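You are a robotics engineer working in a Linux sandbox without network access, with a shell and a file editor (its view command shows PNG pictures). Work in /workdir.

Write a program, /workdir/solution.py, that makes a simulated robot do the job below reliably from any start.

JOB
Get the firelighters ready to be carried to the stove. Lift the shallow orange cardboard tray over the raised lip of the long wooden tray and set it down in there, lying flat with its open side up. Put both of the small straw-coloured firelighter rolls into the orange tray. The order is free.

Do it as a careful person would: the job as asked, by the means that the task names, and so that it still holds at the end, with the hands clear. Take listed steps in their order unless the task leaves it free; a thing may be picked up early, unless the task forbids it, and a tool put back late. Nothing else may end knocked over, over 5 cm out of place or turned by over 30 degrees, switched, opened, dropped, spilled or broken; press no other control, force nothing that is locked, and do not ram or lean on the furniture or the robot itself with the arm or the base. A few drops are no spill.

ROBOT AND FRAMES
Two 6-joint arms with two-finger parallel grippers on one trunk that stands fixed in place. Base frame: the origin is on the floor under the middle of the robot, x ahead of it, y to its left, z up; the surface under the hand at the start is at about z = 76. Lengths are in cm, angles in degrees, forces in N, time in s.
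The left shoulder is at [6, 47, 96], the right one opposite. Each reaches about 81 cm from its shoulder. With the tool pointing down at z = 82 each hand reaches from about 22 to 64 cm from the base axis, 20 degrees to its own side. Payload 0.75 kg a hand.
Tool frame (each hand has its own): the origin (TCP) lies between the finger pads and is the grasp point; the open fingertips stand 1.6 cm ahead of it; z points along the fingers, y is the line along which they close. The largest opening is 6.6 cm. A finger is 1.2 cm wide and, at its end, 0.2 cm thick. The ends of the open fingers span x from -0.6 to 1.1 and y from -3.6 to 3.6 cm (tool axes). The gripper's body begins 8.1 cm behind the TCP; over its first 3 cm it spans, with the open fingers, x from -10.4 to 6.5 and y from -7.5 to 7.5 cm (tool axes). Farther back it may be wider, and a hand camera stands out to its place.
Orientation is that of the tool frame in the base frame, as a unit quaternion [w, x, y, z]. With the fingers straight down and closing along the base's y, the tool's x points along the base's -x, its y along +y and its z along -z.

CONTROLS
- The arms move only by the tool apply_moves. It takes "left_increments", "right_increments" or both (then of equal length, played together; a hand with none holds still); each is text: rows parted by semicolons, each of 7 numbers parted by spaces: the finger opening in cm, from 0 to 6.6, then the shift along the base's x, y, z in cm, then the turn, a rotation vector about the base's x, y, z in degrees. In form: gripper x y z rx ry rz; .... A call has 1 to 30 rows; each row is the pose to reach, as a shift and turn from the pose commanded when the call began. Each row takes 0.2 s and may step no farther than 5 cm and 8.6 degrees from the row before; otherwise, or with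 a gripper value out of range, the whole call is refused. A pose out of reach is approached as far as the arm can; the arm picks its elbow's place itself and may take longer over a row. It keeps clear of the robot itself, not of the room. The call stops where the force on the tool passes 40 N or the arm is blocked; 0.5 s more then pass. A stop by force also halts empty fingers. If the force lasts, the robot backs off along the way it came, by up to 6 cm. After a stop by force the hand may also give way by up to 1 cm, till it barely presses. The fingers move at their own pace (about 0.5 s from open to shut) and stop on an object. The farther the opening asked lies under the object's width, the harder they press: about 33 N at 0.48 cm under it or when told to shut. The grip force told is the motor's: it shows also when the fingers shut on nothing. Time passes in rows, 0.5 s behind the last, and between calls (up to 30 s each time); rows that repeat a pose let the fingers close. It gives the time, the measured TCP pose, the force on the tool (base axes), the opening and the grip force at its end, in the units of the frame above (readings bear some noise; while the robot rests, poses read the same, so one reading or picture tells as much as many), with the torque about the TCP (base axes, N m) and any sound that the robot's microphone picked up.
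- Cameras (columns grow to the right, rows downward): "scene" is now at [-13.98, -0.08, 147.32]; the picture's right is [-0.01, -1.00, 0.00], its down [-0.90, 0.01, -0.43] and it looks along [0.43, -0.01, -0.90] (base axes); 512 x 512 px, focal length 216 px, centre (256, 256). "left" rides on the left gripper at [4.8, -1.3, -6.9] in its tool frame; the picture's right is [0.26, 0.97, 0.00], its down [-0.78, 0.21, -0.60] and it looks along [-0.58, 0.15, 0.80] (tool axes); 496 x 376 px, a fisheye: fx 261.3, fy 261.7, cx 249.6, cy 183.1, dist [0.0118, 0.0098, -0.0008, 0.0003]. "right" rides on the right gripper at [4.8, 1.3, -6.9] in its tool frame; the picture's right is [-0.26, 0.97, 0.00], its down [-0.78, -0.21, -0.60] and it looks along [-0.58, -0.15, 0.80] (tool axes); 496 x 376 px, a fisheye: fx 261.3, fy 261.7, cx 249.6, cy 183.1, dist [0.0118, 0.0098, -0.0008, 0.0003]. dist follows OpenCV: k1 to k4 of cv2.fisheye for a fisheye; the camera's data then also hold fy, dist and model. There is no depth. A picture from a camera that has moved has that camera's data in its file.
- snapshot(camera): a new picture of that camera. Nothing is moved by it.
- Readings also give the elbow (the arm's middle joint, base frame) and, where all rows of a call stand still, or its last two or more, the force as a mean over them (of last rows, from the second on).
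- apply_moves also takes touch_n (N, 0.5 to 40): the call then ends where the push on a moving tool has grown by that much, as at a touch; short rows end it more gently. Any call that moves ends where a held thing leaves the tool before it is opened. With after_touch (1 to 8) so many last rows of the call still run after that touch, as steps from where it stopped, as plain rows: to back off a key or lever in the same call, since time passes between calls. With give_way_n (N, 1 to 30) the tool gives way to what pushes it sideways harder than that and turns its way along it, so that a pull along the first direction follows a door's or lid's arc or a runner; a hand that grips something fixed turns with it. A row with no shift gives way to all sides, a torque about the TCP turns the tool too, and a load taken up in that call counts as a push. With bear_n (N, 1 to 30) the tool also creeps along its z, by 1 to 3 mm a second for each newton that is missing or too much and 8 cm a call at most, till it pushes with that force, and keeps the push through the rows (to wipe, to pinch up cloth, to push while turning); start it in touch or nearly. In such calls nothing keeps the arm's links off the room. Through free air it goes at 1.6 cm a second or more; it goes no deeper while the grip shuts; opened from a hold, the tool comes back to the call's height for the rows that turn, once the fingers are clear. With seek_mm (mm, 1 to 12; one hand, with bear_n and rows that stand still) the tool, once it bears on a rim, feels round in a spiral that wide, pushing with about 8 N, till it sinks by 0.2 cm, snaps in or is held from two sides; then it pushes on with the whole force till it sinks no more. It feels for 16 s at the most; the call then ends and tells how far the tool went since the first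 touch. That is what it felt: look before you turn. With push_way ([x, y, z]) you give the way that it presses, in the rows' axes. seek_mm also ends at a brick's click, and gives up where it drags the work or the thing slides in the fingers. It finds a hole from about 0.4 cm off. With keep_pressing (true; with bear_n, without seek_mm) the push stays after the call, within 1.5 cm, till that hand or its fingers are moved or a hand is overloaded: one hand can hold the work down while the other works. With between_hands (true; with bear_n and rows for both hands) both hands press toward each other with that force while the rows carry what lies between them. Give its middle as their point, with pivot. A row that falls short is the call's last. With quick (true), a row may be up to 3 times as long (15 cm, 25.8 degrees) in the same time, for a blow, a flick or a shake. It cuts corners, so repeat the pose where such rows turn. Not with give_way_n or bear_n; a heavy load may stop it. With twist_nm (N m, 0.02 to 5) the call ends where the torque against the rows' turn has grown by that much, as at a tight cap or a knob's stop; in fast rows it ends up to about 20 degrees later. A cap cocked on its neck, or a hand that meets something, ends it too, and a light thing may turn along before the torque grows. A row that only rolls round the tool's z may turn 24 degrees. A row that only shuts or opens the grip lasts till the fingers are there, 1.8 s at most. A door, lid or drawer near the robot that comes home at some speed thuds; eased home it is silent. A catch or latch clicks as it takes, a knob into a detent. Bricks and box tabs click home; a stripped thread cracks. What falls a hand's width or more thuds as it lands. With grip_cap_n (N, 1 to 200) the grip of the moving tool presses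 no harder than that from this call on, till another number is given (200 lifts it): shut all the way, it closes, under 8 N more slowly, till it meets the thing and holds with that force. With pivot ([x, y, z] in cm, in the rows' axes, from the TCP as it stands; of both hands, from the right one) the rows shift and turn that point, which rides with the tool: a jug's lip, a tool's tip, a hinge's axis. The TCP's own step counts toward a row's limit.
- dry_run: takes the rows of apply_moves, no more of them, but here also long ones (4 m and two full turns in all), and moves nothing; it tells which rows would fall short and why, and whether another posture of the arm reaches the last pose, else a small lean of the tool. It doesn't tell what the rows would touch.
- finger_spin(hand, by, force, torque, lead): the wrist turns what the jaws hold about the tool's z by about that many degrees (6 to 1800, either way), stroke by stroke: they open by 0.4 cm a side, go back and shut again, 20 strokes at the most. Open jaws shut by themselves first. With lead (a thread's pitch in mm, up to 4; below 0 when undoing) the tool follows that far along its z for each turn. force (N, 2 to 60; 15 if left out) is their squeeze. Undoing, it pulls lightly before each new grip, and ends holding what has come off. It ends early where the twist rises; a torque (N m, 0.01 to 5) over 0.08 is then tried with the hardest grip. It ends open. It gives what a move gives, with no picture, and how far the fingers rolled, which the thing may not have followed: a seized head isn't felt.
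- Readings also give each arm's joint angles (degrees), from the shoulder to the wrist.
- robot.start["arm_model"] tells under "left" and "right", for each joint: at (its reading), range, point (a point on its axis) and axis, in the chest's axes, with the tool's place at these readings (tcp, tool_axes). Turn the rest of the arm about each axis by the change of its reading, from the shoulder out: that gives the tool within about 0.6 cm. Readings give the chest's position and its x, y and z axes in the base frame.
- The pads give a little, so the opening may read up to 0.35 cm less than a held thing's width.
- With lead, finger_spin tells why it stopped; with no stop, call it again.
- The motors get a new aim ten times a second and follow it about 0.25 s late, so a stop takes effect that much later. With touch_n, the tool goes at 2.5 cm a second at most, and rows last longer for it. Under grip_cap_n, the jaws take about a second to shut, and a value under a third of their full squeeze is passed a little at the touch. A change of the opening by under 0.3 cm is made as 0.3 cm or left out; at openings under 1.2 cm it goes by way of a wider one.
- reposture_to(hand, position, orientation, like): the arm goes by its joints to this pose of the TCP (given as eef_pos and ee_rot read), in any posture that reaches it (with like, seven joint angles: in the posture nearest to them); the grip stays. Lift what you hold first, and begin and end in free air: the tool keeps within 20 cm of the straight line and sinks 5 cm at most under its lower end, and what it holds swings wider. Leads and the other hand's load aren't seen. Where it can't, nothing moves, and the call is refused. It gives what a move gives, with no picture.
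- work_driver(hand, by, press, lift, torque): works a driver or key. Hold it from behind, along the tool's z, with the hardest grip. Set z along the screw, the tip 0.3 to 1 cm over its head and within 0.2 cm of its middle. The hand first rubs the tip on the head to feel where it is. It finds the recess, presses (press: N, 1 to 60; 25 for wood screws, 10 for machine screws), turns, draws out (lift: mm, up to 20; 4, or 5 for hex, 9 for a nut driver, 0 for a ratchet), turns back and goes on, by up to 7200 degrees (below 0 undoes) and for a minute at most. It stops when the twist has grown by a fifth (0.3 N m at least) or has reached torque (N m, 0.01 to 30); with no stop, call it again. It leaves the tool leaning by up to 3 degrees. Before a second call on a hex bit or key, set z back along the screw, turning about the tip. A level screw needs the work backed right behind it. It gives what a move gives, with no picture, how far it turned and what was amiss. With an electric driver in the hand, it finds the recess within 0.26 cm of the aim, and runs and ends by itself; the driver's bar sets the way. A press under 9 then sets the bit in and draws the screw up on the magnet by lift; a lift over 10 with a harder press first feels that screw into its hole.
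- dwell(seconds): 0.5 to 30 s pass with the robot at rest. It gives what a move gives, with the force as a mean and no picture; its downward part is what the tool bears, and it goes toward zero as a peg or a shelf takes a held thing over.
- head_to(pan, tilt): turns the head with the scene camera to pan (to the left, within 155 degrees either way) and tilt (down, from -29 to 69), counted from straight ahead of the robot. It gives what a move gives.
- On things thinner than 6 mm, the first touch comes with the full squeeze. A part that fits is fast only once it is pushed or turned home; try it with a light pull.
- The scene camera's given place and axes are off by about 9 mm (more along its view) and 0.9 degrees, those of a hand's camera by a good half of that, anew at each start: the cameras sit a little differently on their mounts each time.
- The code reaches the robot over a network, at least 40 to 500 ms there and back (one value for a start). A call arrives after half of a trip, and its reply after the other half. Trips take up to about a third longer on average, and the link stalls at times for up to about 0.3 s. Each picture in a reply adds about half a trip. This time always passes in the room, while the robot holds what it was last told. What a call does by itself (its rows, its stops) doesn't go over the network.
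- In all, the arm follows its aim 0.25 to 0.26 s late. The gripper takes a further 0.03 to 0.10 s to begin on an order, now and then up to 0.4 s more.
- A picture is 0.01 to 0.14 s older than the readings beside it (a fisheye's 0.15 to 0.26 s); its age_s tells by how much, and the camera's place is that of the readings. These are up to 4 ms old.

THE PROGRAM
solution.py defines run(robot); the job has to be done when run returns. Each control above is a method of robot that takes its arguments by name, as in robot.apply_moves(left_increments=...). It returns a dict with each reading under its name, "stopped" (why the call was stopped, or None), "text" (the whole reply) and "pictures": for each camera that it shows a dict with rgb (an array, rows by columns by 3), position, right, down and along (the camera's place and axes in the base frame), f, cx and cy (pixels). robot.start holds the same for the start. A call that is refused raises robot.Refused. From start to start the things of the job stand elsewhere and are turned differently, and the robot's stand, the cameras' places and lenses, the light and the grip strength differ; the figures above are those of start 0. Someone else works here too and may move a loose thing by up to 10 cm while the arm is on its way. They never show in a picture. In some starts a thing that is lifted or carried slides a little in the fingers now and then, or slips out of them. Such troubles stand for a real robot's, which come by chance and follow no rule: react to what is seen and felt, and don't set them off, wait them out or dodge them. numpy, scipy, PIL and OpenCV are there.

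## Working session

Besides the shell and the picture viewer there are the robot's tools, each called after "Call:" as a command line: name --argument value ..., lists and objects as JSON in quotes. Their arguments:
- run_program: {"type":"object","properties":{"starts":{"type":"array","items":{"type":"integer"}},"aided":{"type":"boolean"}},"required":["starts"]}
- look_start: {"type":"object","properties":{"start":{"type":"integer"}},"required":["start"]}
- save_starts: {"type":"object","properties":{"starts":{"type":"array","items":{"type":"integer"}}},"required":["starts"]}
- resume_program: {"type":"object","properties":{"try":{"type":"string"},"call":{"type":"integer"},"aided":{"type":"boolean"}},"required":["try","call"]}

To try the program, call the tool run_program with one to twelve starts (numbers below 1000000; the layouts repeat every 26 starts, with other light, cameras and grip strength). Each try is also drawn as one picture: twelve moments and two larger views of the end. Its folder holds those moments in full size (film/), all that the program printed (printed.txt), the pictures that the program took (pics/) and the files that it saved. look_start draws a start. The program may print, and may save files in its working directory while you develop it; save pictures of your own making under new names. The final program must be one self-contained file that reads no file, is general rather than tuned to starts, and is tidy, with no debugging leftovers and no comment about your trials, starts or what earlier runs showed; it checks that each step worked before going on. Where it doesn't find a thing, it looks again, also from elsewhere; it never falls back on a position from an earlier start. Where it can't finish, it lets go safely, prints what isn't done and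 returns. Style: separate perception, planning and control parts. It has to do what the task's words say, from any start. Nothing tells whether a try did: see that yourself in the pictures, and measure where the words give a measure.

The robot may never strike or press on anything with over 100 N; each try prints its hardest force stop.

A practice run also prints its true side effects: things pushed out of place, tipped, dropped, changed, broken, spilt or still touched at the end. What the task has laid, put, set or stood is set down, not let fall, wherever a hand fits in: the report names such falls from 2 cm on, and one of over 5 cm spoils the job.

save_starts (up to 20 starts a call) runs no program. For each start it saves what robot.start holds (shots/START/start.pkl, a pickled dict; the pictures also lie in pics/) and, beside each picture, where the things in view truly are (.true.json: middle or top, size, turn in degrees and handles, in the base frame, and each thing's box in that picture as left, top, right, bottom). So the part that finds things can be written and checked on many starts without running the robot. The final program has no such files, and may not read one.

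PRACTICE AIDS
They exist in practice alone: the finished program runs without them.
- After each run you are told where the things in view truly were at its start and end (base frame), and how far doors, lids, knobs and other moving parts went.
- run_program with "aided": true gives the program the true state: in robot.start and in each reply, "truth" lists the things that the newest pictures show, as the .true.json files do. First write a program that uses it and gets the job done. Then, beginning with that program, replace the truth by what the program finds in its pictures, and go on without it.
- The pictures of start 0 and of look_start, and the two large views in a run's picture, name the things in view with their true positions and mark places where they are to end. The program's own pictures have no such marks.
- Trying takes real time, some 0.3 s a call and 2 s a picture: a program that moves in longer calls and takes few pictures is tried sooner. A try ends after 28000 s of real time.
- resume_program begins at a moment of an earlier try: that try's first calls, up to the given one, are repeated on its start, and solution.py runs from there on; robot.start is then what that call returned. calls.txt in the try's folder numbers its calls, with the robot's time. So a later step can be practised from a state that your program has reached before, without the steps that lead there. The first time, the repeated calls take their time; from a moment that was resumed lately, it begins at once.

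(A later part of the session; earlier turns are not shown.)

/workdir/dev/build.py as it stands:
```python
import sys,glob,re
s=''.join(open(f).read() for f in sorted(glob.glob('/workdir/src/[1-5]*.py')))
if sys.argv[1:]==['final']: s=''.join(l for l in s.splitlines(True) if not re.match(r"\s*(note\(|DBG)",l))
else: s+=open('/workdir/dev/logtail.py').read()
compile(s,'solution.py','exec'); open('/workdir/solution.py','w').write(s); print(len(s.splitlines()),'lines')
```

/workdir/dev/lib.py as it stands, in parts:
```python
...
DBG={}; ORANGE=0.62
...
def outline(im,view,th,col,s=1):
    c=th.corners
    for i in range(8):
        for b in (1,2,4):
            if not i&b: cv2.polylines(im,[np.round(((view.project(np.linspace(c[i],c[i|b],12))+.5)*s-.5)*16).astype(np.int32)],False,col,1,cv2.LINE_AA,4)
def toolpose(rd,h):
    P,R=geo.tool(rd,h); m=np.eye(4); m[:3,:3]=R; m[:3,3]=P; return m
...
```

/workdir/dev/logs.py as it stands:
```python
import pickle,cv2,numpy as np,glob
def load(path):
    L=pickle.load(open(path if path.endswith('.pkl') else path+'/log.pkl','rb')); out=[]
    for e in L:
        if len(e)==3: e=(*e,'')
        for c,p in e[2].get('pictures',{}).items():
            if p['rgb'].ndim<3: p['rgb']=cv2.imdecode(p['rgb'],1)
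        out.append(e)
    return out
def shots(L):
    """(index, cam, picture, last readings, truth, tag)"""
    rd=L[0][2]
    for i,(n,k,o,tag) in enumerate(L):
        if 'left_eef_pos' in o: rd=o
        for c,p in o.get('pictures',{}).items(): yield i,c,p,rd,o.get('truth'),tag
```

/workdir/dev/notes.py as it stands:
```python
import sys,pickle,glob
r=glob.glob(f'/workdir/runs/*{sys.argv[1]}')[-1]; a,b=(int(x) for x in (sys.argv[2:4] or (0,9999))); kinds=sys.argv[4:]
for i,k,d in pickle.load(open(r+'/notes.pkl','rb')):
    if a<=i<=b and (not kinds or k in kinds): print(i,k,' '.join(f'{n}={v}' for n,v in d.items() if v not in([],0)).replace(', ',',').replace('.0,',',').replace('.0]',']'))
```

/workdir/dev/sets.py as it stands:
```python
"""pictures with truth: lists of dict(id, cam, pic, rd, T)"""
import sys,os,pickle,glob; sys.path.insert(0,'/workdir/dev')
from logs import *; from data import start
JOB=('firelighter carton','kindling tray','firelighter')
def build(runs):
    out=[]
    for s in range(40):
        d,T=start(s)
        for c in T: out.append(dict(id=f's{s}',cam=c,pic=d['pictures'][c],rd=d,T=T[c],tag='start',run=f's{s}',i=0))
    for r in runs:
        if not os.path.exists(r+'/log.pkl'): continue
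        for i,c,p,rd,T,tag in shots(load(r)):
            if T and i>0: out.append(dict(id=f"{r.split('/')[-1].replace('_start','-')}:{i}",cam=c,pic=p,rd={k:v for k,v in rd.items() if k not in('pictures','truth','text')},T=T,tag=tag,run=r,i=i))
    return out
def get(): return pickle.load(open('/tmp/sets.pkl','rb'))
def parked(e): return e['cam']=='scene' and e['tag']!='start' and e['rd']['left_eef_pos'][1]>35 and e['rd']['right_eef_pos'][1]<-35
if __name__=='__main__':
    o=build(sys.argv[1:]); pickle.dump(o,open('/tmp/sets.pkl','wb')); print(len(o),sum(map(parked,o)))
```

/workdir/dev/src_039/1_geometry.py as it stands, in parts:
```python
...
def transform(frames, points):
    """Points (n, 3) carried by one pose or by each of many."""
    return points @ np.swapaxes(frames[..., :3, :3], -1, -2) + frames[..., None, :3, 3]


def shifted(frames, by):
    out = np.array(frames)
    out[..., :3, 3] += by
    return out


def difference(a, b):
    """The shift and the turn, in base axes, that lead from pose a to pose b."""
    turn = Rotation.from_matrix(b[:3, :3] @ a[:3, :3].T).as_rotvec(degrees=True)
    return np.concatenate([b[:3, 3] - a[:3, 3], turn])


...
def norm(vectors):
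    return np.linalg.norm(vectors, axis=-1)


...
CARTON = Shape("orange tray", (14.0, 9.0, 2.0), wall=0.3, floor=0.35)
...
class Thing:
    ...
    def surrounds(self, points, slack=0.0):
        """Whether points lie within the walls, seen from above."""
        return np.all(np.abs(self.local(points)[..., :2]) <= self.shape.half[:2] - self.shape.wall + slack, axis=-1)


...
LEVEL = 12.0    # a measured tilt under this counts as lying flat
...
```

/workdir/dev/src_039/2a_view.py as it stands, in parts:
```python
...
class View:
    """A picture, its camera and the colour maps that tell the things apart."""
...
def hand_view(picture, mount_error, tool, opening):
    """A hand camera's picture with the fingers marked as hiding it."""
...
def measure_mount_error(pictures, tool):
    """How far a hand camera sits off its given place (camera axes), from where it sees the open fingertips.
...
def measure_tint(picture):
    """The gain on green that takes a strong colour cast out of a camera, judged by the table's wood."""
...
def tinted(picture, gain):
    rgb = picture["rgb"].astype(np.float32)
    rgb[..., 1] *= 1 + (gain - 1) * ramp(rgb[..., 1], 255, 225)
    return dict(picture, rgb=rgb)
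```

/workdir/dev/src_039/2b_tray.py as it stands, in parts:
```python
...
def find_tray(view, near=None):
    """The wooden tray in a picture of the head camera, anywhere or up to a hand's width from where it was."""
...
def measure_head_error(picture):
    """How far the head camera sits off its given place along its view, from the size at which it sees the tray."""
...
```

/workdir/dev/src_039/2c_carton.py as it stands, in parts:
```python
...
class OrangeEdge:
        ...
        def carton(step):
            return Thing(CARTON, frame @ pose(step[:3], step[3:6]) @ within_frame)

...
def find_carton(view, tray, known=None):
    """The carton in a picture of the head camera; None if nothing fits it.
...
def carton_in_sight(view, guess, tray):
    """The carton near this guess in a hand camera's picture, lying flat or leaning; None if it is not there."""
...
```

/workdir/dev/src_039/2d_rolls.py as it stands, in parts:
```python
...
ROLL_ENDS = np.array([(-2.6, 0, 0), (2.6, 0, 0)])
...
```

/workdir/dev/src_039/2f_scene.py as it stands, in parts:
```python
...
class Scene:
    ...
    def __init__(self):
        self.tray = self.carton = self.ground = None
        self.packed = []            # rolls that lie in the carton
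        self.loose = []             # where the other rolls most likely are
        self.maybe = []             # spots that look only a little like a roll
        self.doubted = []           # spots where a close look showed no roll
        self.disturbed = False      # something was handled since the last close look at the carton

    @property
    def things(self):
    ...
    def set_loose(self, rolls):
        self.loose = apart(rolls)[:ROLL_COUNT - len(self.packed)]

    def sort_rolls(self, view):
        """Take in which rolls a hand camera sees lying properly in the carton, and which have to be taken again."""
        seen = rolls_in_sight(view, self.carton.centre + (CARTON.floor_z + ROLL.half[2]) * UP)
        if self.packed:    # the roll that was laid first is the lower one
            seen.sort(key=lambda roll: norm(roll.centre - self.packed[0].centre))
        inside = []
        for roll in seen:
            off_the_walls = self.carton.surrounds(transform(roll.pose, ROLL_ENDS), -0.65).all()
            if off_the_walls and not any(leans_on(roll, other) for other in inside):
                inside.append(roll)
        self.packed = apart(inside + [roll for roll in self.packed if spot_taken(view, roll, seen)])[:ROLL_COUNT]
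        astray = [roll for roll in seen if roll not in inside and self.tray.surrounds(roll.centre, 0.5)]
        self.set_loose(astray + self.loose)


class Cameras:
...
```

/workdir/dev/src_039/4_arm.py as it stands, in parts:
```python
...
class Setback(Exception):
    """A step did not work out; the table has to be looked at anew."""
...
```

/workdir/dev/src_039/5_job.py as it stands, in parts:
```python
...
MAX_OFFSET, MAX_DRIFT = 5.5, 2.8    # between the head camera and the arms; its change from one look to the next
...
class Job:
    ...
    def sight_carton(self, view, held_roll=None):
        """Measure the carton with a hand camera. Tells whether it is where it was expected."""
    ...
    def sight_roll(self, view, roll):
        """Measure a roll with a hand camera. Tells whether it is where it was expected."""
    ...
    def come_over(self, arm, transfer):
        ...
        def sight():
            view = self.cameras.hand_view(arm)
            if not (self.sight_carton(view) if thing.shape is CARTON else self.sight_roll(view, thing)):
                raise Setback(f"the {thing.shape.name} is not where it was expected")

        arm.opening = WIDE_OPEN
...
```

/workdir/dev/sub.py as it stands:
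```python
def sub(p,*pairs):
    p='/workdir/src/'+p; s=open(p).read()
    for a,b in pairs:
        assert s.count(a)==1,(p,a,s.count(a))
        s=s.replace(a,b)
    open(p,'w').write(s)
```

View /workdir/v/a.png

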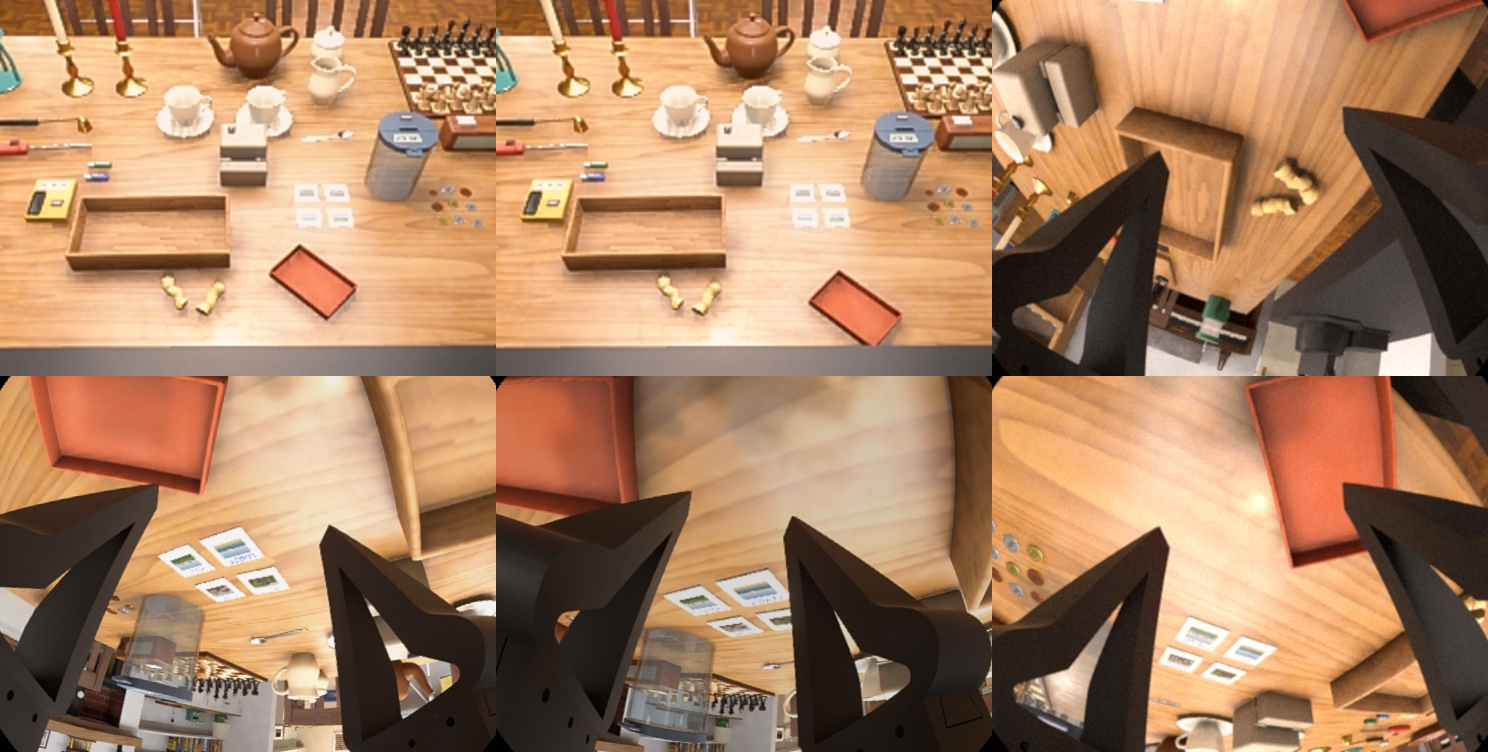

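View /workdir/runs/039_start97/film.png

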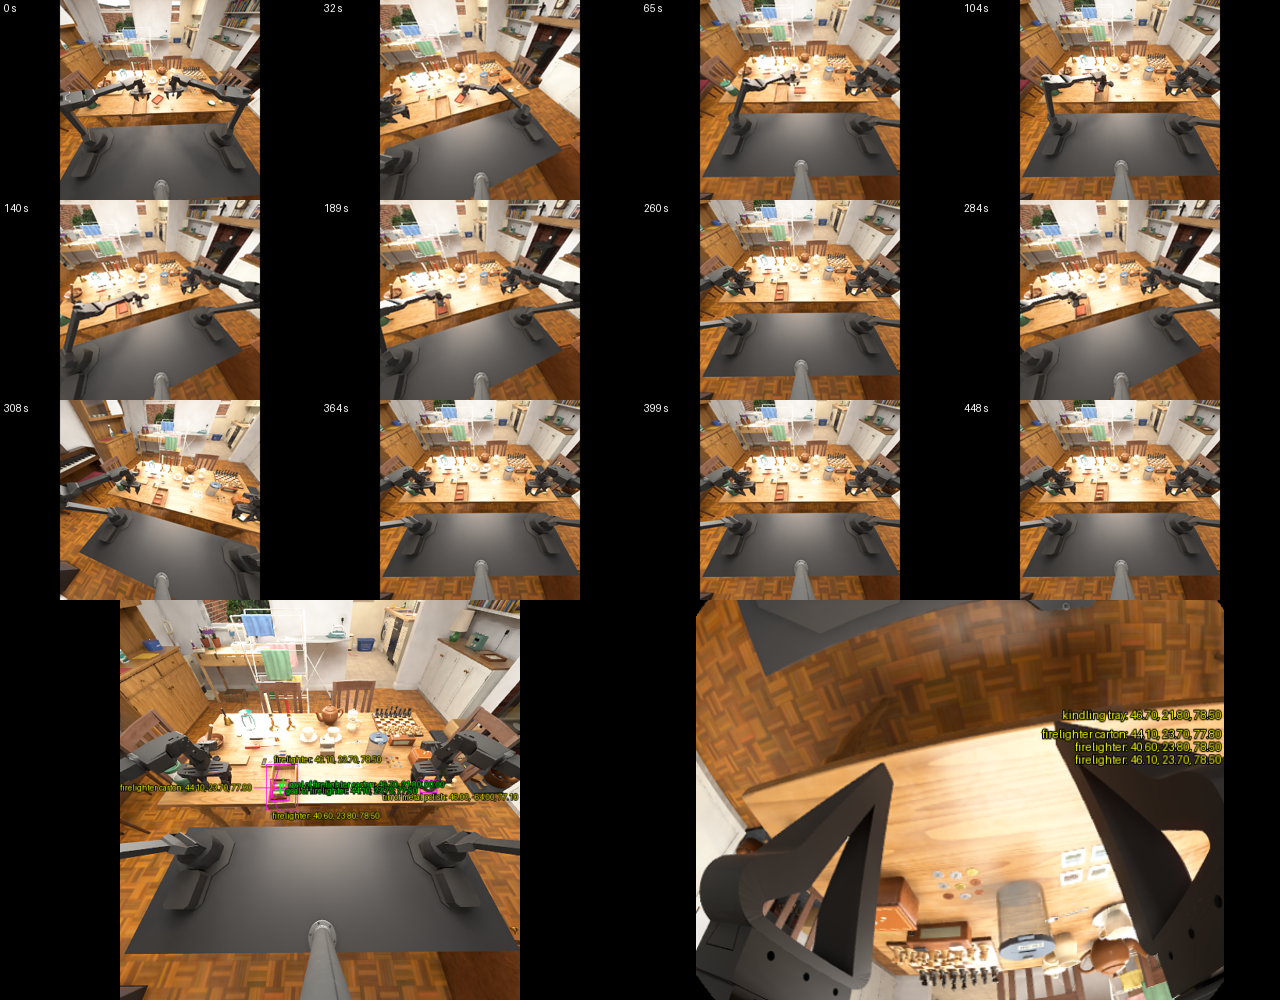

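```bash
cd /workdir && python dev/build.py
```

```text
1928 lines
```

Call:
run_program --starts '[93,97]' --aided true

```text
start 93: the program ran to its end; ended at 113 s after 66 calls; force stops 0; side effects: none; picture: runs/040_start93/film.png
truly, at the start (base frame, cm): firelighter carton middle [33.9, -12.7, 77.0], turned 46.0 degrees; kindling tray middle [44.5, 17.7, 78.5], turned -89.0 degrees; firelighter middle [29.7, 5.9, 77.3], turned -26.0 degrees; firelighter middle [30.9, 12.4, 77.3], turned -143.0 degrees; photo slide middle [50.0, -13.5, 76.1], turned -90.0 degrees; photo slide middle [50.0, -20.0, 76.1], turned -89.0 degrees; money jar lid middle [59.9, -32.0, 89.8], turned to -0.0 degrees (shut 0.0, open 110.0); money jar zero button middle [63.0, -32.0, 90.9], slid to -0.0 (shut 0.0, open 0.2); photo slide middle [57.0, -13.5, 76.1], turned -92.0 degrees; photo slide middle [57.0, -20.0, 76.1], turned -87.0 degrees; counting money jar middle [60.5, -32.0, 83.0], turned -90.0 degrees; battery tester button middle [52.0, 38.0, 78.4], slid to -0.0 (shut 0.0, open 0.2); coin middle [49.0, -41.0, 76.1], turned -30.0 degrees; slide viewer switch middle [66.9, 2.5, 84.9], turned to -0.0 degrees (shut 0.0, open 24.0); coin middle [53.0, -41.0, 76.1], turned -30.0 degrees; slide viewer middle [64.3, 0.0, 80.2], turned 90.0 degrees
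truly, at the end (base frame, cm): firelighter carton middle [44.2, 18.0, 77.8], turned 95.0 degrees; kindling tray middle [44.5, 17.7, 78.5], turned -89.0 degrees; firelighter middle [44.8, 15.2, 78.5], turned 4.0 degrees; firelighter middle [44.1, 21.0, 78.5], turned 4.0 degrees; tin of metal polish middle [31.0, -59.0, 77.1], turned -90.0 degrees; coin middle [49.0, -41.0, 76.1], turned -30.0 degrees; coin middle [49.5, -44.6, 76.1], turned -30.0 degrees; coin middle [48.5, -48.2, 76.1], turned -30.0 degrees; money jar lid middle [59.9, -32.0, 89.8], turned to -0.0 degrees (shut 0.0, open 110.0); battery tester middle [54.0, 40.0, 77.3], turned -90.0 degrees; coin middle [53.0, -41.0, 76.1], turned -30.0 degrees; coin middle [53.8, -44.6, 76.1], turned -30.0 degrees; coin middle [52.9, -48.2, 76.1], turned -30.0 degrees; money jar zero button middle [63.0, -32.0, 90.9], slid to -0.0 (shut 0.0, open 0.2); photo slide middle [50.0, -20.0, 76.1], turned -89.0 degrees; counting money jar middle [60.5, -32.0, 83.0], turned -90.0 degrees
truly, parts that move: money jar lid turns from 0 (shut) to 110 (open) degrees: -0 at the start, -0 to -0 on the way, -0 at the end; money jar zero button slides from 0 (shut) to 2 (open) mm: -0 at the start, -0 to -0 on the way, -0 at the end; battery tester button slides from 0 (shut) to 2 (open) mm: -0 at the start, -0 to -0 on the way, -0 at the end; slide viewer switch turns from 0 (shut) to 24 (open) degrees: -0 at the start, -0 to -0 on the way, -0 at the end; music box lid turns from 0 (shut) to 95 (open) degrees: -0 at the start, -0 to -0 on the way, -0 at the end
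Done: the orange tray lies in the wooden tray with both rolls in it.

start 97: the program ran to its end; ended at 662 s after 363 calls; force stops 0; side effects: none; picture: runs/040_start97/film.png
truly, at the start (base frame, cm): firelighter carton middle [55.0, 0.8, 77.0], turned -40.0 degrees; kindling tray middle [46.7, 21.8, 78.5], turned -177.0 degrees; firelighter middle [41.7, -15.7, 77.3], turned -179.0 degrees; firelighter middle [43.3, 2.2, 77.3], turned -90.0 degrees; photo slide middle [65.0, -18.5, 76.1], turned -90.0 degrees; photo slide middle [65.0, -25.0, 76.1], turned -89.0 degrees
truly, at the end (base frame, cm): firelighter carton middle [43.0, 24.0, 77.8], turned -177.0 degrees; kindling tray middle [46.6, 21.9, 78.5], turned -177.0 degrees; firelighter middle [40.2, 23.6, 78.5], turned -89.0 degrees; firelighter middle [45.3, 23.5, 78.5], turned -88.0 degrees; tin of metal polish middle [46.0, -64.0, 77.1], turned -90.0 degrees
truly, parts that move: slide viewer switch turns from 0 (shut) to 24 (open) degrees: -0 at the start, -0 to -0 on the way, -0 at the end; money jar lid turns from 0 (shut) to 110 (open) degrees: -0 at the start, -0 to -0 on the way, -0 at the end; money jar zero button slides from 0 (shut) to 2 (open) mm: -0 at the start, -0 to -0 on the way, -0 at the end; battery tester button slides from 0 (shut) to 2 (open) mm: -0 at the start, -0 to -0 on the way, -0 at the end; lighter trigger slides from 0 (shut) to 4 (open) mm: -0 at the start, -0 to -0 on the way, -0 at the end
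Done: the orange tray lies in the wooden tray with both rolls in it.
```

```bash
cd /workdir && python dev/notes.py 040_start97 0 400 inspect plan survey 2>&1 | cut -c1-330 | head -48
```

```text
4 survey offset=[0,0] tray=([47.5,22,78.5],4,0) carton=([56.1,0.8,77],140,0) loose=[([44,2,77.2],105,0)] tsc=[0.84,0.47] cc=[0.7,37.3] spots=[(1,[44,2]),(0.314,[44,-16]),(0.216,[31,-27]),(0.184,[30,-17])]
6 survey offset=[0,0] tray=([47.6,22.1,78.5],3,0) carton=([56.2,1,77],140,0) loose=[([44,2,77.2],105,0)] tsc=[0.84,0.41] cc=[1,41.5] spots=[(1,[44,2]),(0.431,[45,-16]),(0.191,[30,-26]),(0.19,[28,-17])]
8 survey offset=[0,0] tray=([47.8,22.1,78.5],4,0) carton=([56.2,1,77],141,0) loose=[([44,2.8,77.2],75,0)] tsc=[0.81,0.34] cc=[1.1,40.7] spots=[(0.986,[44,3]),(0.3,[44,-16]),(0.222,[30,-33]),(0.203,[32,-25])]
10 survey offset=[0,0] tray=([47.1,21.7,78.5],4,0) carton=([55.8,0.7,77],141,0) loose=[([43.6,2,77.2],105,0)] tsc=[0.84,0.42] cc=[0.8,40.9] spots=[(1,[44,2]),(0.263,[64,36]),(0.183,[43,-16]),(0.16,[31,-28])]
10 plan offset=[0,0] hand=right thing=orange tray at=([55.8,0.7,77],141,0) to=([52,0,77],90,0) into=None cost=10.2 opening=3.8 lean=35
32 survey offset=[-0.4,0.6] tray=([47.5,21.9,78.5],3,0) carton=([52.3,0.4,77],91,0) loose=[([44,2,77.2],105,0)] tsc=[0.83,0.42] cc=[1.2,11.5] spots=[(1,[44,2]),(0.193,[31,-27]),(0.135,[29,-18]),(0.121,[26,38])]
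32 plan offset=[-0.4,0.6] hand=left thing=orange tray at=([52.3,0.4,77],91,0) to=([47.5,21.9,77.8],3,0) into=wooden tray cost=1.6 opening=3.8 lean=14
54 inspect offset=[-2.2,0.1] tray=([47.4,21.9,78.5],3,0) carton=([47.4,21.9,77.8],6,0) loose=[([44,2,77.2],105,0)]
57 survey offset=[-2.2,0.1] tray=([47.5,21.9,78.5],4,0) carton=([46.8,22.5,77.8],9,0) loose=[([44,2.4,77.2],90,0)] tsc=[0.79,0.43] cc=[1.6,53.6] spots=[(1,[44,2]),(0.156,[32,-27]),(0.137,[28,41]),(0.09,[32,2])]
59 survey offset=[-2.2,0.1] tray=([47.5,22.1,78.5],4,0) carton=([47,22.6,77.8],9,0) loose=[([43.6,2.8,77.2],75,0)] tsc=[0.81,0.37] cc=[1.5,46.8] spots=[(0.961,[44,3]),(0.242,[44,-16]),(0.194,[26,40]),(0.169,[26,-33])]
61 survey offset=[-2.2,0.1] tray=([47.8,22.1,78.5],4,0) carton=([47,22.5,77.8],9,0) loose=[([44,2,77.2],105,0)] tsc=[0.74,0.31] cc=[1.7,47.6] spots=[(0.927,[44,2]),(0.48,[44,5]),(0.42,[65,36]),(0.272,[44,-16])]
63 survey offset=[-2.2,0.1] tray=([47.2,21.7,78.5],4,0) carton=([46.4,22.2,77.8],9,0) loose=[([43.6,2,77.2],90,0)] tsc=[0.81,0.32] cc=[1,46.5] spots=[(1,[44,2]),(0.4,[44,-16]),(0.233,[64,36]),(0.118,[24,-18])]
63 plan offset=[-2.2,0.1] hand=left thing=firelighter roll at=([43.6,2,77.2],90,0) to=([49.3,22.7,78.4],99,0) into=orange tray cost=1.2 opening=5.6 lean=11
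79 inspect offset=[-2.1,0.2] tray=([47.2,21.7,78.5],4,0) carton=([46.4,22.2,77.8],6,0) loose=[([49.3,21.1,78.4],98,0)] f=[([49.3,21.1],[0.91,0.25,8.62,2.18,1,1,1,0.12,0.28,0.55])]
82 survey offset=[-2.1,0.2] tray=([47.6,21.9,78.5],3,0) carton=([45.9,22.9,77.8],10,0) loose=[([49.3,21.1,78.4],98,0)] tsc=[0.75,0.33] cc=[2.2,54] spots=[(0.241,[44,-16]),(0.222,[31,-27]),(0.133,[26,40]),(0.113,[64,36])]
84 survey offset=[-2.1,0.2] tray=([47.6,22.2,78.5],4,0) carton=([46,23,77.8],9,0) loose=[([49.3,21.1,78.4],98,0)] tsc=[0.78,0.4] cc=[1.6,45.8] spots=[(0.278,[25,40]),(0.252,[44,-16]),(0.216,[26,-34]),(0.197,[30,-26])]
86 survey offset=[-2.1,0.2] tray=([47.7,20.7,78.5],10,0) carton=([46.1,23,77.8],10,0) loose=[([49.3,21.1,78.4],98,0)] tsc=[0.56,0.31] cc=[2.2,39.1] spots=[(0.288,[45,-16]),(0.2,[65,37]),(0.194,[30,-33]),(0.165,[32,-26])]
88 survey offset=[-2.1,0.2] tray=([47.1,21.7,78.5],3,0) carton=([45.6,22.7,77.8],9,0) loose=[([49.3,21.1,78.4],98,0)] tsc=[0.78,0.39] cc=[1.4,46.7] spots=[(0.243,[64,36]),(0.156,[32,-29]),(0.149,[29,-19]),(0.134,[28,27])]
88 plan offset=[-2.1,0.2] hand=left thing=firelighter roll at=([49.3,21.1,78.4],98,0) to=([48.4,23.1,78.4],99,0) into=orange tray cost=3.4 opening=4.2 lean=9
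106 inspect offset=[-1.7,0.2] tray=([47.1,21.7,78.5],3,0) carton=([45.6,22.7,77.8],6,0) loose=[([47.8,21.8,78.4],95,0)] f=[([47.8,21.8],[1,0.24,7.7,2.08,1,1,1,0.11,0.3,0])]
109 survey offset=[-1.7,0.2] tray=([47.5,21.9,78.5],3,0) carton=([45.4,23.4,77.8],9,0) loose=[([47.8,21.8,78.4],95,0)] tsc=[0.74,0.33] cc=[2.1,53.5] spots=[(0.272,[64,36]),(0.249,[44,-16]),(0.183,[32,-27]),(0.159,[29,-17])]
111 survey offset=[-1.7,0.2] tray=([47.6,22.2,78.5],3,0) carton=([45.5,23.5,77.8],10,0) loose=[([47.8,21.8,78.4],95,0)] tsc=[0.76,0.31] cc=[1.8,46.9] spots=[(0.518,[44,-16]),(0.228,[26,40]),(0.213,[30,-26]),(0.15,[24,4])]
113 survey offset=[-1.7,0.2] tray=([47.8,20.7,78.5],10,0) carton=([45.6,23.4,77.8],9,0) loose=[([47.8,21.8,78.4],95,0)] tsc=[0.56,0.32] cc=[1.7,48.7] spots=[(0.387,[44,-16]),(0.238,[32,-25]),(0.224,[29,-33]),(0.2,[65,38])]
115 survey offset=[-1.7,0.2] tray=([47.1,21.7,78.5],3,0) carton=([45,23.1,77.8],9,0) loose=[([47.8,21.8,78.4],95,0)] tsc=[0.77,0.26] cc=[1.1,47.7] spots=[(0.262,[64,36]),(0.166,[31,-28]),(0.137,[29,-19]),(0.135,[26,-19])]
115 plan offset=[-1.7,0.2] hand=left thing=firelighter roll at=([47.8,21.8,78.4],95,0) to=([47.9,23.6,78.4],99,0) into=orange tray cost=2.1 opening=5.6 lean=9
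131 inspect offset=[-1.5,0.6] tray=([47.1,21.7,78.5],3,0) carton=([45,23.1,77.8],0,0) packed=[([47.4,22.3,78.4],89,0)] f=[([47.4,22.3],[1,0.25,7.81,2.11,1,1,1,0.11,0.3,0])]
134 survey offset=[-1.5,0.6] tray=([47.5,22.1,78.5],3,0) carton=([45,24,77.8],3,0) packed=[([47.4,23.4,78.4],93,0)] tsc=[0.7,0.42] cc=[1.6,58.4] spots=[(0.174,[31,-27]),(0.161,[27,41]),(0.131,[26,38]),(0.123,[29,-18])]
136 survey offset=[-1.5,0.6] tray=([47.7,22.2,78.5],3,0) carton=([45,24.3,77.8],4,0) packed=[([47.4,23.7,78.4],94,0)] tsc=[0.71,0.42] cc=[2.2,48.9] spots=[(0.289,[44,-16]),(0.235,[26,40]),(0.173,[28,-17]),(0.162,[26,-33])]
138 survey offset=[-1.5,0.6] tray=([47.8,20.7,78.5],10,0) carton=([45.2,24.1,77.8],4,0) packed=[([47.6,23.5,78.4],93,0)] tsc=[0.55,0.31] cc=[10.1,49.2] spots=[(0.233,[31,-33]),(0.228,[65,38]),(0.202,[32,-25]),(0.176,[28,-26])]
140 survey offset=[-1.5,0.6] tray=([47.1,21.8,78.5],3,0) carton=([44.6,23.8,77.8],4,0) packed=[([47,23.2,78.4],93,0)] tsc=[0.75,0.29] cc=[2.1,47.7] spots=[(0.41,[44,-16]),(0.254,[64,36]),(0.191,[31,-28]),(0.14,[29,-19])]
142 inspect offset=[-1.1,-0.4] tray=([47.1,21.8,78.5],3,0) carton=([44.6,23.8,77.8],0,0) packed=[([47,23.3,78.4],90,0)] f=[([47,23.3],[1,0.27,7.42,2.22,1,1,1,0.12,0.33,0.3])]
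148 survey offset=[-1.1,-0.4] tray=([47.5,22,78.5],3,0) carton=([45,24.1,77.8],4,0) packed=[([47.4,23.6,78.4],93,0)] loose=[([42.8,-14.7,77.2],176,0)] tsc=[0.69,0.42] cc=[2.1,58.9] spots=[(0.308,[64,36]),(0.209,[31,-27]),(0.198,[27,41]),(0.188,[44,-16])]
148 plan offset=[-1.1,-0.4] hand=right thing=firelighter roll at=([42.8,-14.7,77.2],176,0) to=([43,1.5,77.2],-90,0) into=None cost=5.7 opening=5.6 lean=17
167 survey offset=[-1,-0.8] tray=([47.5,22,78.5],3,0) carton=([45,24,77.8],4,0) packed=[([47.4,23.6,78.4],93,0)] loose=[([42.4,-0.4,77.2],90,0)] tsc=[0.7,0.43] cc=[2,49.8] spots=[(0.822,[42,-0]),(0.328,[64,36]),(0.195,[27,41]),(0.193,[31,-27])]
169 inspect offset=[-1.4,-0.4] tray=([47.5,22,78.5],3,0) carton=([45,24,77.8],0,0) loose=[([47.3,22.9,78.4],86,0),([42.4,-0.4,77.2],90,0)] f=[([47.3,22.9],[1,0.25,8.44,2.29,1,1,1,0.12,0.34,0.29])]
171 survey offset=[-1.4,-0.4] tray=([47.5,22,78.5],3,0) carton=([45,24,77.8],4,0) loose=[([47.3,22.9,78.4],86,0),([42.4,-0.4,77.2],90,0)] tsc=[0.69,0.43] cc=[1.9,59.1] spots=[(0.968,[42,-0]),(0.25,[64,36]),(0.195,[31,-27]),(0.187,[28,41])]
171 plan offset=[-1.4,-0.4] hand=left thing=firelighter roll at=([47.3,22.9,78.4],86,0) to=([47.9,24.2,78.4],94,0) into=orange tray cost=1.6 opening=5.6 lean=9
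187 inspect offset=[-1.5,-0.4] tray=([47.5,22,78.5],3,0) carton=([45,24,77.8],0,0) packed=[([47.1,23.3,78.4],88,0)] loose=[([42.4,-0.4,77.2],90,0)] f=[([47.1,23.3],[1,0.25,7.48,2.04,1,1,1,0.12,0.3,0])]
189 survey offset=[-1.5,-0.4] tray=([47.4,22,78.5],3,0) carton=([44.9,24.2,77.8],4,0) packed=[([47.1,23.6,78.4],92,0)] loose=[([42.4,-0.4,77.2],90,0)] tsc=[0.7,0.43] cc=[1.6,58.6] spots=[(0.888,[42,-0]),(0.301,[64,36]),(0.2,[65,38]),(0.182,[27,41])]
189 plan offset=[-1.5,-0.4] hand=left thing=firelighter roll at=([42.4,-0.4,77.2],90,0) to=([42,24,78.4],94,0) into=orange tray cost=2.7 opening=5.6 lean=14
206 inspect offset=[-1.5,-0.5] tray=([47.4,22,78.5],3,0) carton=([44.9,24.2,77.8],0,0) loose=[([47.2,22.9,78.4],91,0),([41.7,22.9,78.4],88,0)] f=[([41.7,22.9],[1,0.3,7.04,2.3,1,1,1,0.18,0.26,0.52]),([47.2,22.9],[1,0.25,8.35,2.18,1,1,1,0.12,0.33,0.43])]
208 survey offset=[-1.5,-0.5] tray=([47.4,22,78.5],3,0) carton=([44.9,24.2,77.8],4,0) loose=[([47.2,22.9,78.4],91,0),([41.7,22.9,78.4],88,0)] tsc=[0.7,0.43] cc=[2,55.4] spots=[(0.328,[64,36]),(0.176,[29,-17]),(0.169,[26,38]),(0.156,[31,-27])]
208 plan offset=[-1.5,-0.5] hand=left thing=firelighter roll at=([47.2,22.9,78.4],91,0) to=([47.8,24.4,78.4],94,0) into=orange tray cost=3.0 opening=4.2
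224 inspect offset=[-1.6,-0.5] tray=([47.4,22,78.5],3,0) carton=([44.9,24.2,77.8],0,0) packed=[([47.3,23.3,78.4],89,0)] loose=[([41.7,22.9,78.4],89,0)] f=[([41.7,22.9],[1,0.27,7.15,2.33,1,1,1,0.16,0.26,0]),([47.3,23.3],[1,0.24,7.41,2.04,1,1,1,0.13,0.29,0])]
227 survey offset=[-1.6,-0.5] tray=([47.4,22,78.5],3,0) carton=([44.9,24.2,77.8],4,0) packed=[([47.2,23.4,78.4],93,0)] loose=[([41.7,22.9,78.4],89,0)] tsc=[0.69,0.41] cc=[2.2,56.8] spots=[(0.321,[64,36]),(0.2,[65,38]),(0.167,[31,-27]),(0.158,[30,-17])]
227 plan offset=[-1.6,-0.5] hand=left thing=firelighter roll at=([41.7,22.9,78.4],89,0) to=([42,24,78.4],94,0) into=orange tray cost=4.1 opening=4.2 lean=7
245 inspect offset=[-1.6,-0.5] tray=([47.4,22,78.5],3,0) carton=([44.9,24.2,77.8],0,0) packed=[([41.9,23.6,78.4],84,0)] loose=[([47.3,23.1,78.4],89,0)] f=[([41.9,23.6],[1,0.29,6.99,2.23,1,1,1,0.15,0.25,0]),([47.3,23.1],[1,0.23,7.76,2.16,1,1,1,0.11,0.31,0])]
247 survey offset=[-1.6,-0.5] tray=([47.4,22,78.5],3,0) carton=([44.8,24.2,77.8],4,0) packed=[([41.8,23.4,78.4],88,0)] loose=[([47.3,23.1,78.4],89,0)] tsc=[0.7,0.42] cc=[1.9,57.6] spots=[(0.311,[64,36]),(0.192,[28,41]),(0.183,[30,-17]),(0.126,[26,5])]
```

```bash
cd /workdir && cat runs/039_start93/pics/008_left.json; echo; cat runs/039_start93/pics/000_left.json; echo; sed -n 140,215p src/2a_view.py
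```

```text
{"position": [32.31, -1.04, 92.16], "right": [0.5063, 0.8559, -0.1052], "down": [0.5149, -0.2022, 0.8331], "along": [0.6918, -0.4759, -0.5431], "f": 261.3, "cx": 249.6, "cy": 183.1, "fy": 261.7, "dist": [0.0118, 0.0098, -0.0008, 0.0003], "model": "fisheye", "age_s": 0.228}
{"position": [25.6, 16.94, 115.6], "right": [-0.2551, 0.9669, 0.0104], "down": [0.781, 0.1997, 0.5917], "along": [0.5701, 0.1591, -0.8061], "f": 261.3, "cx": 249.6, "cy": 183.1, "fy": 261.7, "dist": [0.0118, 0.0098, -0.0008, 0.0003], "model": "fisheye", "age_s": 0.227}
        kernel = np.ones(x.shape, np.float32)
        for values, (low, high) in ((cos * x + sin * y, along), (cos * y - sin * x, across)):
            kernel *= np.clip(np.minimum(values - low, high - values) / self.cell + 0.5, 0, 1)
        return kernel / kernel.sum()


def averaged(image, kernel):
    return cv2.filter2D(image.astype(np.float32), -1, kernel, borderType=cv2.BORDER_CONSTANT)


class Overhead:
    """A picture redrawn from above at one height."""

    def __init__(self, view, area):
        self.view, self.area, self.points = view, area, area.points
        self.pixels = view.project(self.points)
        self.seen = view.shows(self.pixels)
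        self.yellowness = self.map(view.yellowness)
        self.shading = self.map(view.shading)
        self.roughness = np.abs(self.shading - smoothed(self.shading, 1.0 / area.cell))

    def map(self, image):
        return self.view.at(image, self.pixels)

    def covered_by(self, thing, margin):
        rays = self.points - self.view.eye
        return beyond_outline(thing, self.view.eye, rays / norm(rays)[..., None]) < margin

    def lifted_to(self, z):
        """Where the lines of sight to the grid pass another height."""
        eye = self.view.eye
        return eye + (self.points - eye) * (z - eye[2]) / (self.area.middle[2] - eye[2])

    def creases(self):
        """How much the shading changes in all directions at once; grain and straight edges give little."""
        slope = np.stack(np.gradient(self.shading, self.area.cell))
        x, y = slope / (np.hypot(*slope) + 0.4) * ndimage.binary_erosion(self.seen, iterations=3)
        xx, xy, yy = (smoothed(moment, 0.7 / self.area.cell) for moment in (x * x, x * y, y * y))
        return np.sqrt(np.maximum((xx + yy) / 2 - np.hypot((xx - yy) / 2, xy), 0))

    def burnt_out(self):
        return self.map(self.view.rgb[..., 1]) > 245

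    def busy(self):
        """Where there is anything but plain wood."""
        return (smoothed(self.roughness, 0.4 / self.area.cell) > 0.055) | ~self.seen

    def dark(self):
        """Where it is much darker than the lit table top, or a little darker and greyer, as behind clear plastic."""
        red, warmth = np.log(self.map(self.view.rgb[..., 0]) + 30), self.map(self.view.warmth)
        grey = (red < np.percentile(red, 70) - 0.17) & (warmth < np.median(warmth) - 0.03)
        return (self.shading < np.percentile(self.shading, 70) - 0.42) | grey | ~self.seen

    def off_table(self):
        """The floor and the robot's deck in front of the table's edge."""
        lower = ndimage.binary_closing(self.dark() | self.covered_by(DECK, 0.0), np.ones((7, 1)), border_value=1)
        depth = ndimage.median_filter(np.logical_and.accumulate(lower, axis=0).sum(0), int(40 / self.area.cell))
        return np.arange(len(lower))[:, None] < depth


def measure_tint(picture):
    """The gain on green that takes a strong colour cast out of a camera, judged by the table's wood."""
    view = View(picture)
    top = Overhead(view, Area(WORK_MIDDLE, (14, 30), 0.5))
    red, green, blue = (top.map(channel) for channel in np.moveaxis(smoothed(view.rgb, 1.0), -1, 0))
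    wood = top.seen & (red < 248) & (top.map(view.warmth) > 0.25) & (np.abs(top.map(view.redness) - WOOD) < 0.18)
    if wood.mean() < 0.05:
        return 1.0
    gain = np.median((red - WOOD * (red - blue + 8))[wood] / green[wood])
    return gain - np.clip(gain - 1, -0.02, 0.02)


def tinted(picture, gain):
    rgb = picture["rgb"].astype(np.float32)
    rgb[..., 1] *= 1 + (gain - 1) * ramp(rgb[..., 1], 255, 225)
    return dict(picture, rgb=rgb)
```

```bash
cd /workdir && cat > dev/replay.py <<'EOF'
"""pictures of a final-build run as views"""
from lib import *
import json
from logs import load
def pic(run,name):
    d=f'/workdir/runs/{run}/pics/{name}'; p=json.load(open(d+'.json')); p={k:(np.array(v) if isinstance(v,list) else v) for k,v in p.items()}
    p['rgb']=cv2.imread(d+'.png')[...,::-1].copy(); return p
def campose(p):
    m=np.eye(4); u,_,v=np.linalg.svd(np.array([p['right'],p['down'],p['along']]).T); m[:3,:3]=u@v; m[:3,3]=p['position']; return m
EOF
cat > /tmp/r93.py <<'EOF'
import sys; sys.path.insert(0,'/workdir/dev')
from replay import *
R='039_start93'; L=load('/workdir/runs/040_start93'); rd=L[0][2]
M=np.linalg.inv(campose(rd['pictures']['left']))@toolpose(rd,'left')
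p0=pic(R,'000_left'); tint={c:measure_tint(pic(R,'000_'+c)) for c in('left','scene')}
h=tinted(pic(R,'005_scene'),tint['scene']); v=View(h,(0,0,measure_head_error(h) or 0)); tr=find_tray(v); g=find_carton(v,tr); print(g.centre,g.yaw)
h=tinted(pic(R,'018_scene'),tint['scene']); g2=find_carton(View(h,(0,0,measure_head_error(h) or 0)),tr); print(g2.centre,g2.yaw)
off=np.zeros(3); me=None; ims=[]
for n,gap in(('008_left',6.6),('010_left',3.8)):
    p=tinted(pic(R,n),tint['left']); tp=campose(p)@M
    if me is None: me=measure_mount_error([p0,p],tp)
    v=hand_view(dict(p,position=p['position']-off),np.zeros(3) if me is None else me,shifted(tp,-off),gap)
    s=carton_in_sight(v,g,tr); print(n,tp[:3,3],me,s and (s.centre,round(s.yaw),round(s.tilt)),DBG['sight'],DBG['share'])
    im=v.rgb.clip(0,255).astype(np.uint8).copy(); outline(im,v,g,(0,0,255))
    if s: outline(im,v,s,(0,255,0)); g=s
    ims.append(im)
cv2.imwrite('/workdir/v/a.png',np.hstack(ims)[...,::-1])
EOF
python /tmp/r93.py
```

```text
[ 35.3  -12.02  77.  ] 45.53296448540695
[ 29.29 -19.76  77.01] 46.623792474566365
008_left [38.17 -5.06 87.36] [0.33 0.31 0.07] (array([ 33.81, -14.14,  76.98]), 45, 1) [np.float64(0.9), np.float64(1.0), 1] 0.9066666666666666
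010_left [37.78 -8.36 81.78] [0.33 0.31 0.07] (array([ 28.52, -12.77,  80.66]), 26, 30) [np.float64(31.0), np.float64(0.99), 6, np.float64(3.3), np.float64(1.0), 30] 0.30666666666666664
```

View /workdir/v/a.png

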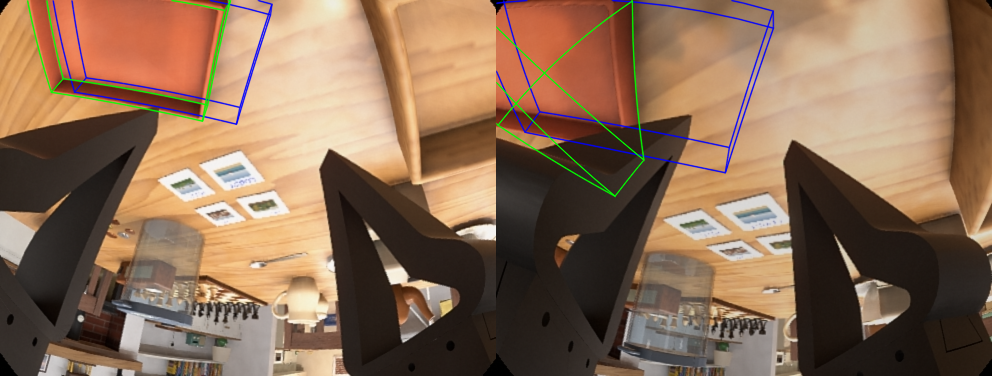

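```bash
cd /workdir && PYTHONPATH=dev python - <<'EOF'
from sub import sub
sub('5_job.py',
('''            view = self.cameras.hand_view(arm)
            if not (self.sight_carton(view) if thing.shape is CARTON else self.sight_roll(view, thing)):
                raise Setback(f"the {thing.shape.name} is not where it was expected")
''','''            view, expected = self.cameras.hand_view(arm), thing.pose
            found = self.sight_carton(view) if thing.shape is CARTON else self.sight_roll(view, thing)
            change = difference(expected, thing.pose)
            if not found or norm(change[:3]) > MAX_DRIFT or norm(change[3:5]) > 1.5 * LEVEL:
                raise Setback(f"the {thing.shape.name} is not where it was expected")
'''))
sub('2f_scene.py',
('''        self.disturbed = False      # something was handled since the last close look at the carton
''','''        self.disturbed = False      # something was handled since the last close look at the carton
        self.retaken = False        # a roll has had to be laid anew
'''),
('''        inside = []
        for roll in seen:
            off_the_walls = self.carton.surrounds(transform(roll.pose, ROLL_ENDS), -0.65).all()
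            if off_the_walls and not''','''        slack = 0.2 if self.retaken else -0.65    # a roll that touches a wall may lie on it: that is worth one retake
        inside = []
        for roll in seen:
            within_walls = self.carton.surrounds(transform(roll.pose, ROLL_ENDS), slack).all()
            if within_walls and not'''),
('''        self.set_loose(astray + self.loose)
''','''        self.set_loose(astray + self.loose)
        self.retaken |= bool(astray)
'''))
EOF
sed -n '/def sort_rolls/,/retaken |=/p' src/2f_scene.py; python dev/notes.py 040_start97 245 400 inspect plan 2>&1 | cut -c1-300 | tail -14
```

```text
    def sort_rolls(self, view):
        """Take in which rolls a hand camera sees lying properly in the carton, and which have to be taken again."""
        seen = rolls_in_sight(view, self.carton.centre + (CARTON.floor_z + ROLL.half[2]) * UP)
        if self.packed:    # the roll that was laid first is the lower one
            seen.sort(key=lambda roll: norm(roll.centre - self.packed[0].centre))
        slack = 0.2 if self.retaken else -0.65    # a roll that touches a wall may lie on it: that is worth one retake
        inside = []
        for roll in seen:
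            within_walls = self.carton.surrounds(transform(roll.pose, ROLL_ENDS), slack).all()
            if within_walls and not any(leans_on(roll, other) for other in inside):
                inside.append(roll)
        self.packed = apart(inside + [roll for roll in self.packed if spot_taken(view, roll, seen)])[:ROLL_COUNT]
        astray = [roll for roll in seen if roll not in inside and self.tray.surrounds(roll.centre, 0.5)]
        self.set_loose(astray + self.loose)
        self.retaken |= bool(astray)
245 inspect offset=[-1.6,-0.5] tray=([47.4,22,78.5],3,0) carton=([44.9,24.2,77.8],0,0) packed=[([41.9,23.6,78.4],84,0)] loose=[([47.3,23.1,78.4],89,0)] f=[([41.9,23.6],[1,0.29,6.99,2.23,1,1,1,0.15,0.25,0]),([47.3,23.1],[1,0.23,7.76,2.16,1,1,1,0.11,0.31,0])]
247 plan offset=[-1.6,-0.5] hand=left thing=firelighter roll at=([47.3,23.1,78.4],89,0) to=([47.7,24.3,78.4],94,0) into=orange tray cost=2.9 opening=4.2
263 inspect offset=[-1.6,-0.4] tray=([47.4,22,78.5],3,0) carton=([44.8,24.2,77.8],0,0) packed=[([41.8,23.6,78.4],84,0)] loose=[([47,23,78.4],89,0)] f=[([41.8,23.6],[1,0.29,7.03,2.22,1,1,1,0.17,0.27,0]),([47,23],[1,0.24,7.48,2.02,1,1,1,0.13,0.29,0])]
266 plan offset=[-1.6,-0.4] hand=left thing=firelighter roll at=([47,23,78.4],89,0) to=([47.4,24.4,78.4],95,0) into=orange tray cost=3.0 opening=4.2
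282 inspect offset=[-1.6,-0.5] tray=([47.4,22,78.5],3,0) carton=([44.5,24.2,77.8],0,0) packed=[([41.6,23.6,78.4],85,0)] loose=[([46.9,23.2,78.4],89,0)] f=[([41.6,23.6],[1,0.29,7.01,2.25,1,1,1,0.16,0.27,0]),([46.9,23.2],[1,0.24,7.6,2.03,1,1,1,0.13,0.29,0])]
285 plan offset=[-1.6,-0.5] hand=left thing=firelighter roll at=([46.9,23.2,78.4],89,0) to=([47.3,24.5,78.4],95,0) into=orange tray cost=3.1 opening=4.2
301 inspect offset=[-1.5,-0.5] tray=([47.4,22.2,78.5],3,0) carton=([44.4,24.2,77.8],0,0) packed=[([41.5,23.5,78.4],85,0)] loose=[([47,23.1,78.4],88,0)] f=[([41.5,23.5],[1,0.28,7.35,2.32,1,1,1,0.15,0.27,0]),([47,23.1],[1,0.23,7.47,2.01,1,1,1,0.13,0.3,0])]
304 plan offset=[-1.5,-0.5] hand=left thing=firelighter roll at=([47,23.1,78.4],88,0) to=([47.2,24.5,78.4],94,0) into=orange tray cost=2.9 opening=4.2
322 inspect offset=[-1.7,-0.5] tray=([47.4,22.2,78.5],3,0) carton=([44.3,24.3,77.8],0,0) packed=[([41.4,23.6,78.4],84,0)] loose=[([46.6,23.2,78.4],89,0)] f=[([41.4,23.6],[1,0.3,7.2,2.28,1,1,1,0.17,0.3,0.3]),([46.6,23.2],[1,0.25,7.35,2.05,1,1,1,0.14,0.3,0.35])]
325 plan offset=[-1.7,-0.5] hand=left thing=firelighter roll at=([46.6,23.2,78.4],89,0) to=([47,24.4,78.4],94,0) into=orange tray cost=3.2 opening=4.2
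341 inspect offset=[-1.8,-0.5] tray=([47.4,22.2,78.5],3,0) carton=([44.2,24.2,77.8],0,0) packed=[([41.4,23.6,78.4],84,0)] loose=[([46.7,23.2,78.4],88,0)] f=[([41.4,23.6],[1,0.29,7.14,2.22,1,1,1,0.16,0.27,0]),([46.7,23.2],[1,0.24,7.45,2.04,1,1,1,0.13,0.3,0])]
344 plan offset=[-1.8,-0.5] hand=left thing=firelighter roll at=([46.7,23.2,78.4],88,0) to=([46.8,24.4,78.4],94,0) into=orange tray cost=2.9 opening=4.2
360 inspect offset=[-1.6,-0.5] tray=([47.4,22.2,78.5],2,0) carton=([43.9,24.2,77.8],0,0) packed=[([41.1,23.6,78.4],84,0),([46.1,23.3,78.4],88,0)] f=[([41.1,23.6],[1,0.29,7.1,2.22,1,1,1,0.15,0.28,0]),([46.1,23.3],[1,0.23,7.44,1.97,1,1,1,0.13,0.3,0])]
```

```bash
cd /workdir && python dev/build.py final && python dev/lint.py; grep -n "DBG\|note(\|open(\|truth" solution.py; awk 'length>120' solution.py; cp solution.py dev/final_041.py; rm -rf dev/src_041; cp -r src dev/src_041
```

```text
1864 lines
unused global run
undefined corner
undefined bit
```

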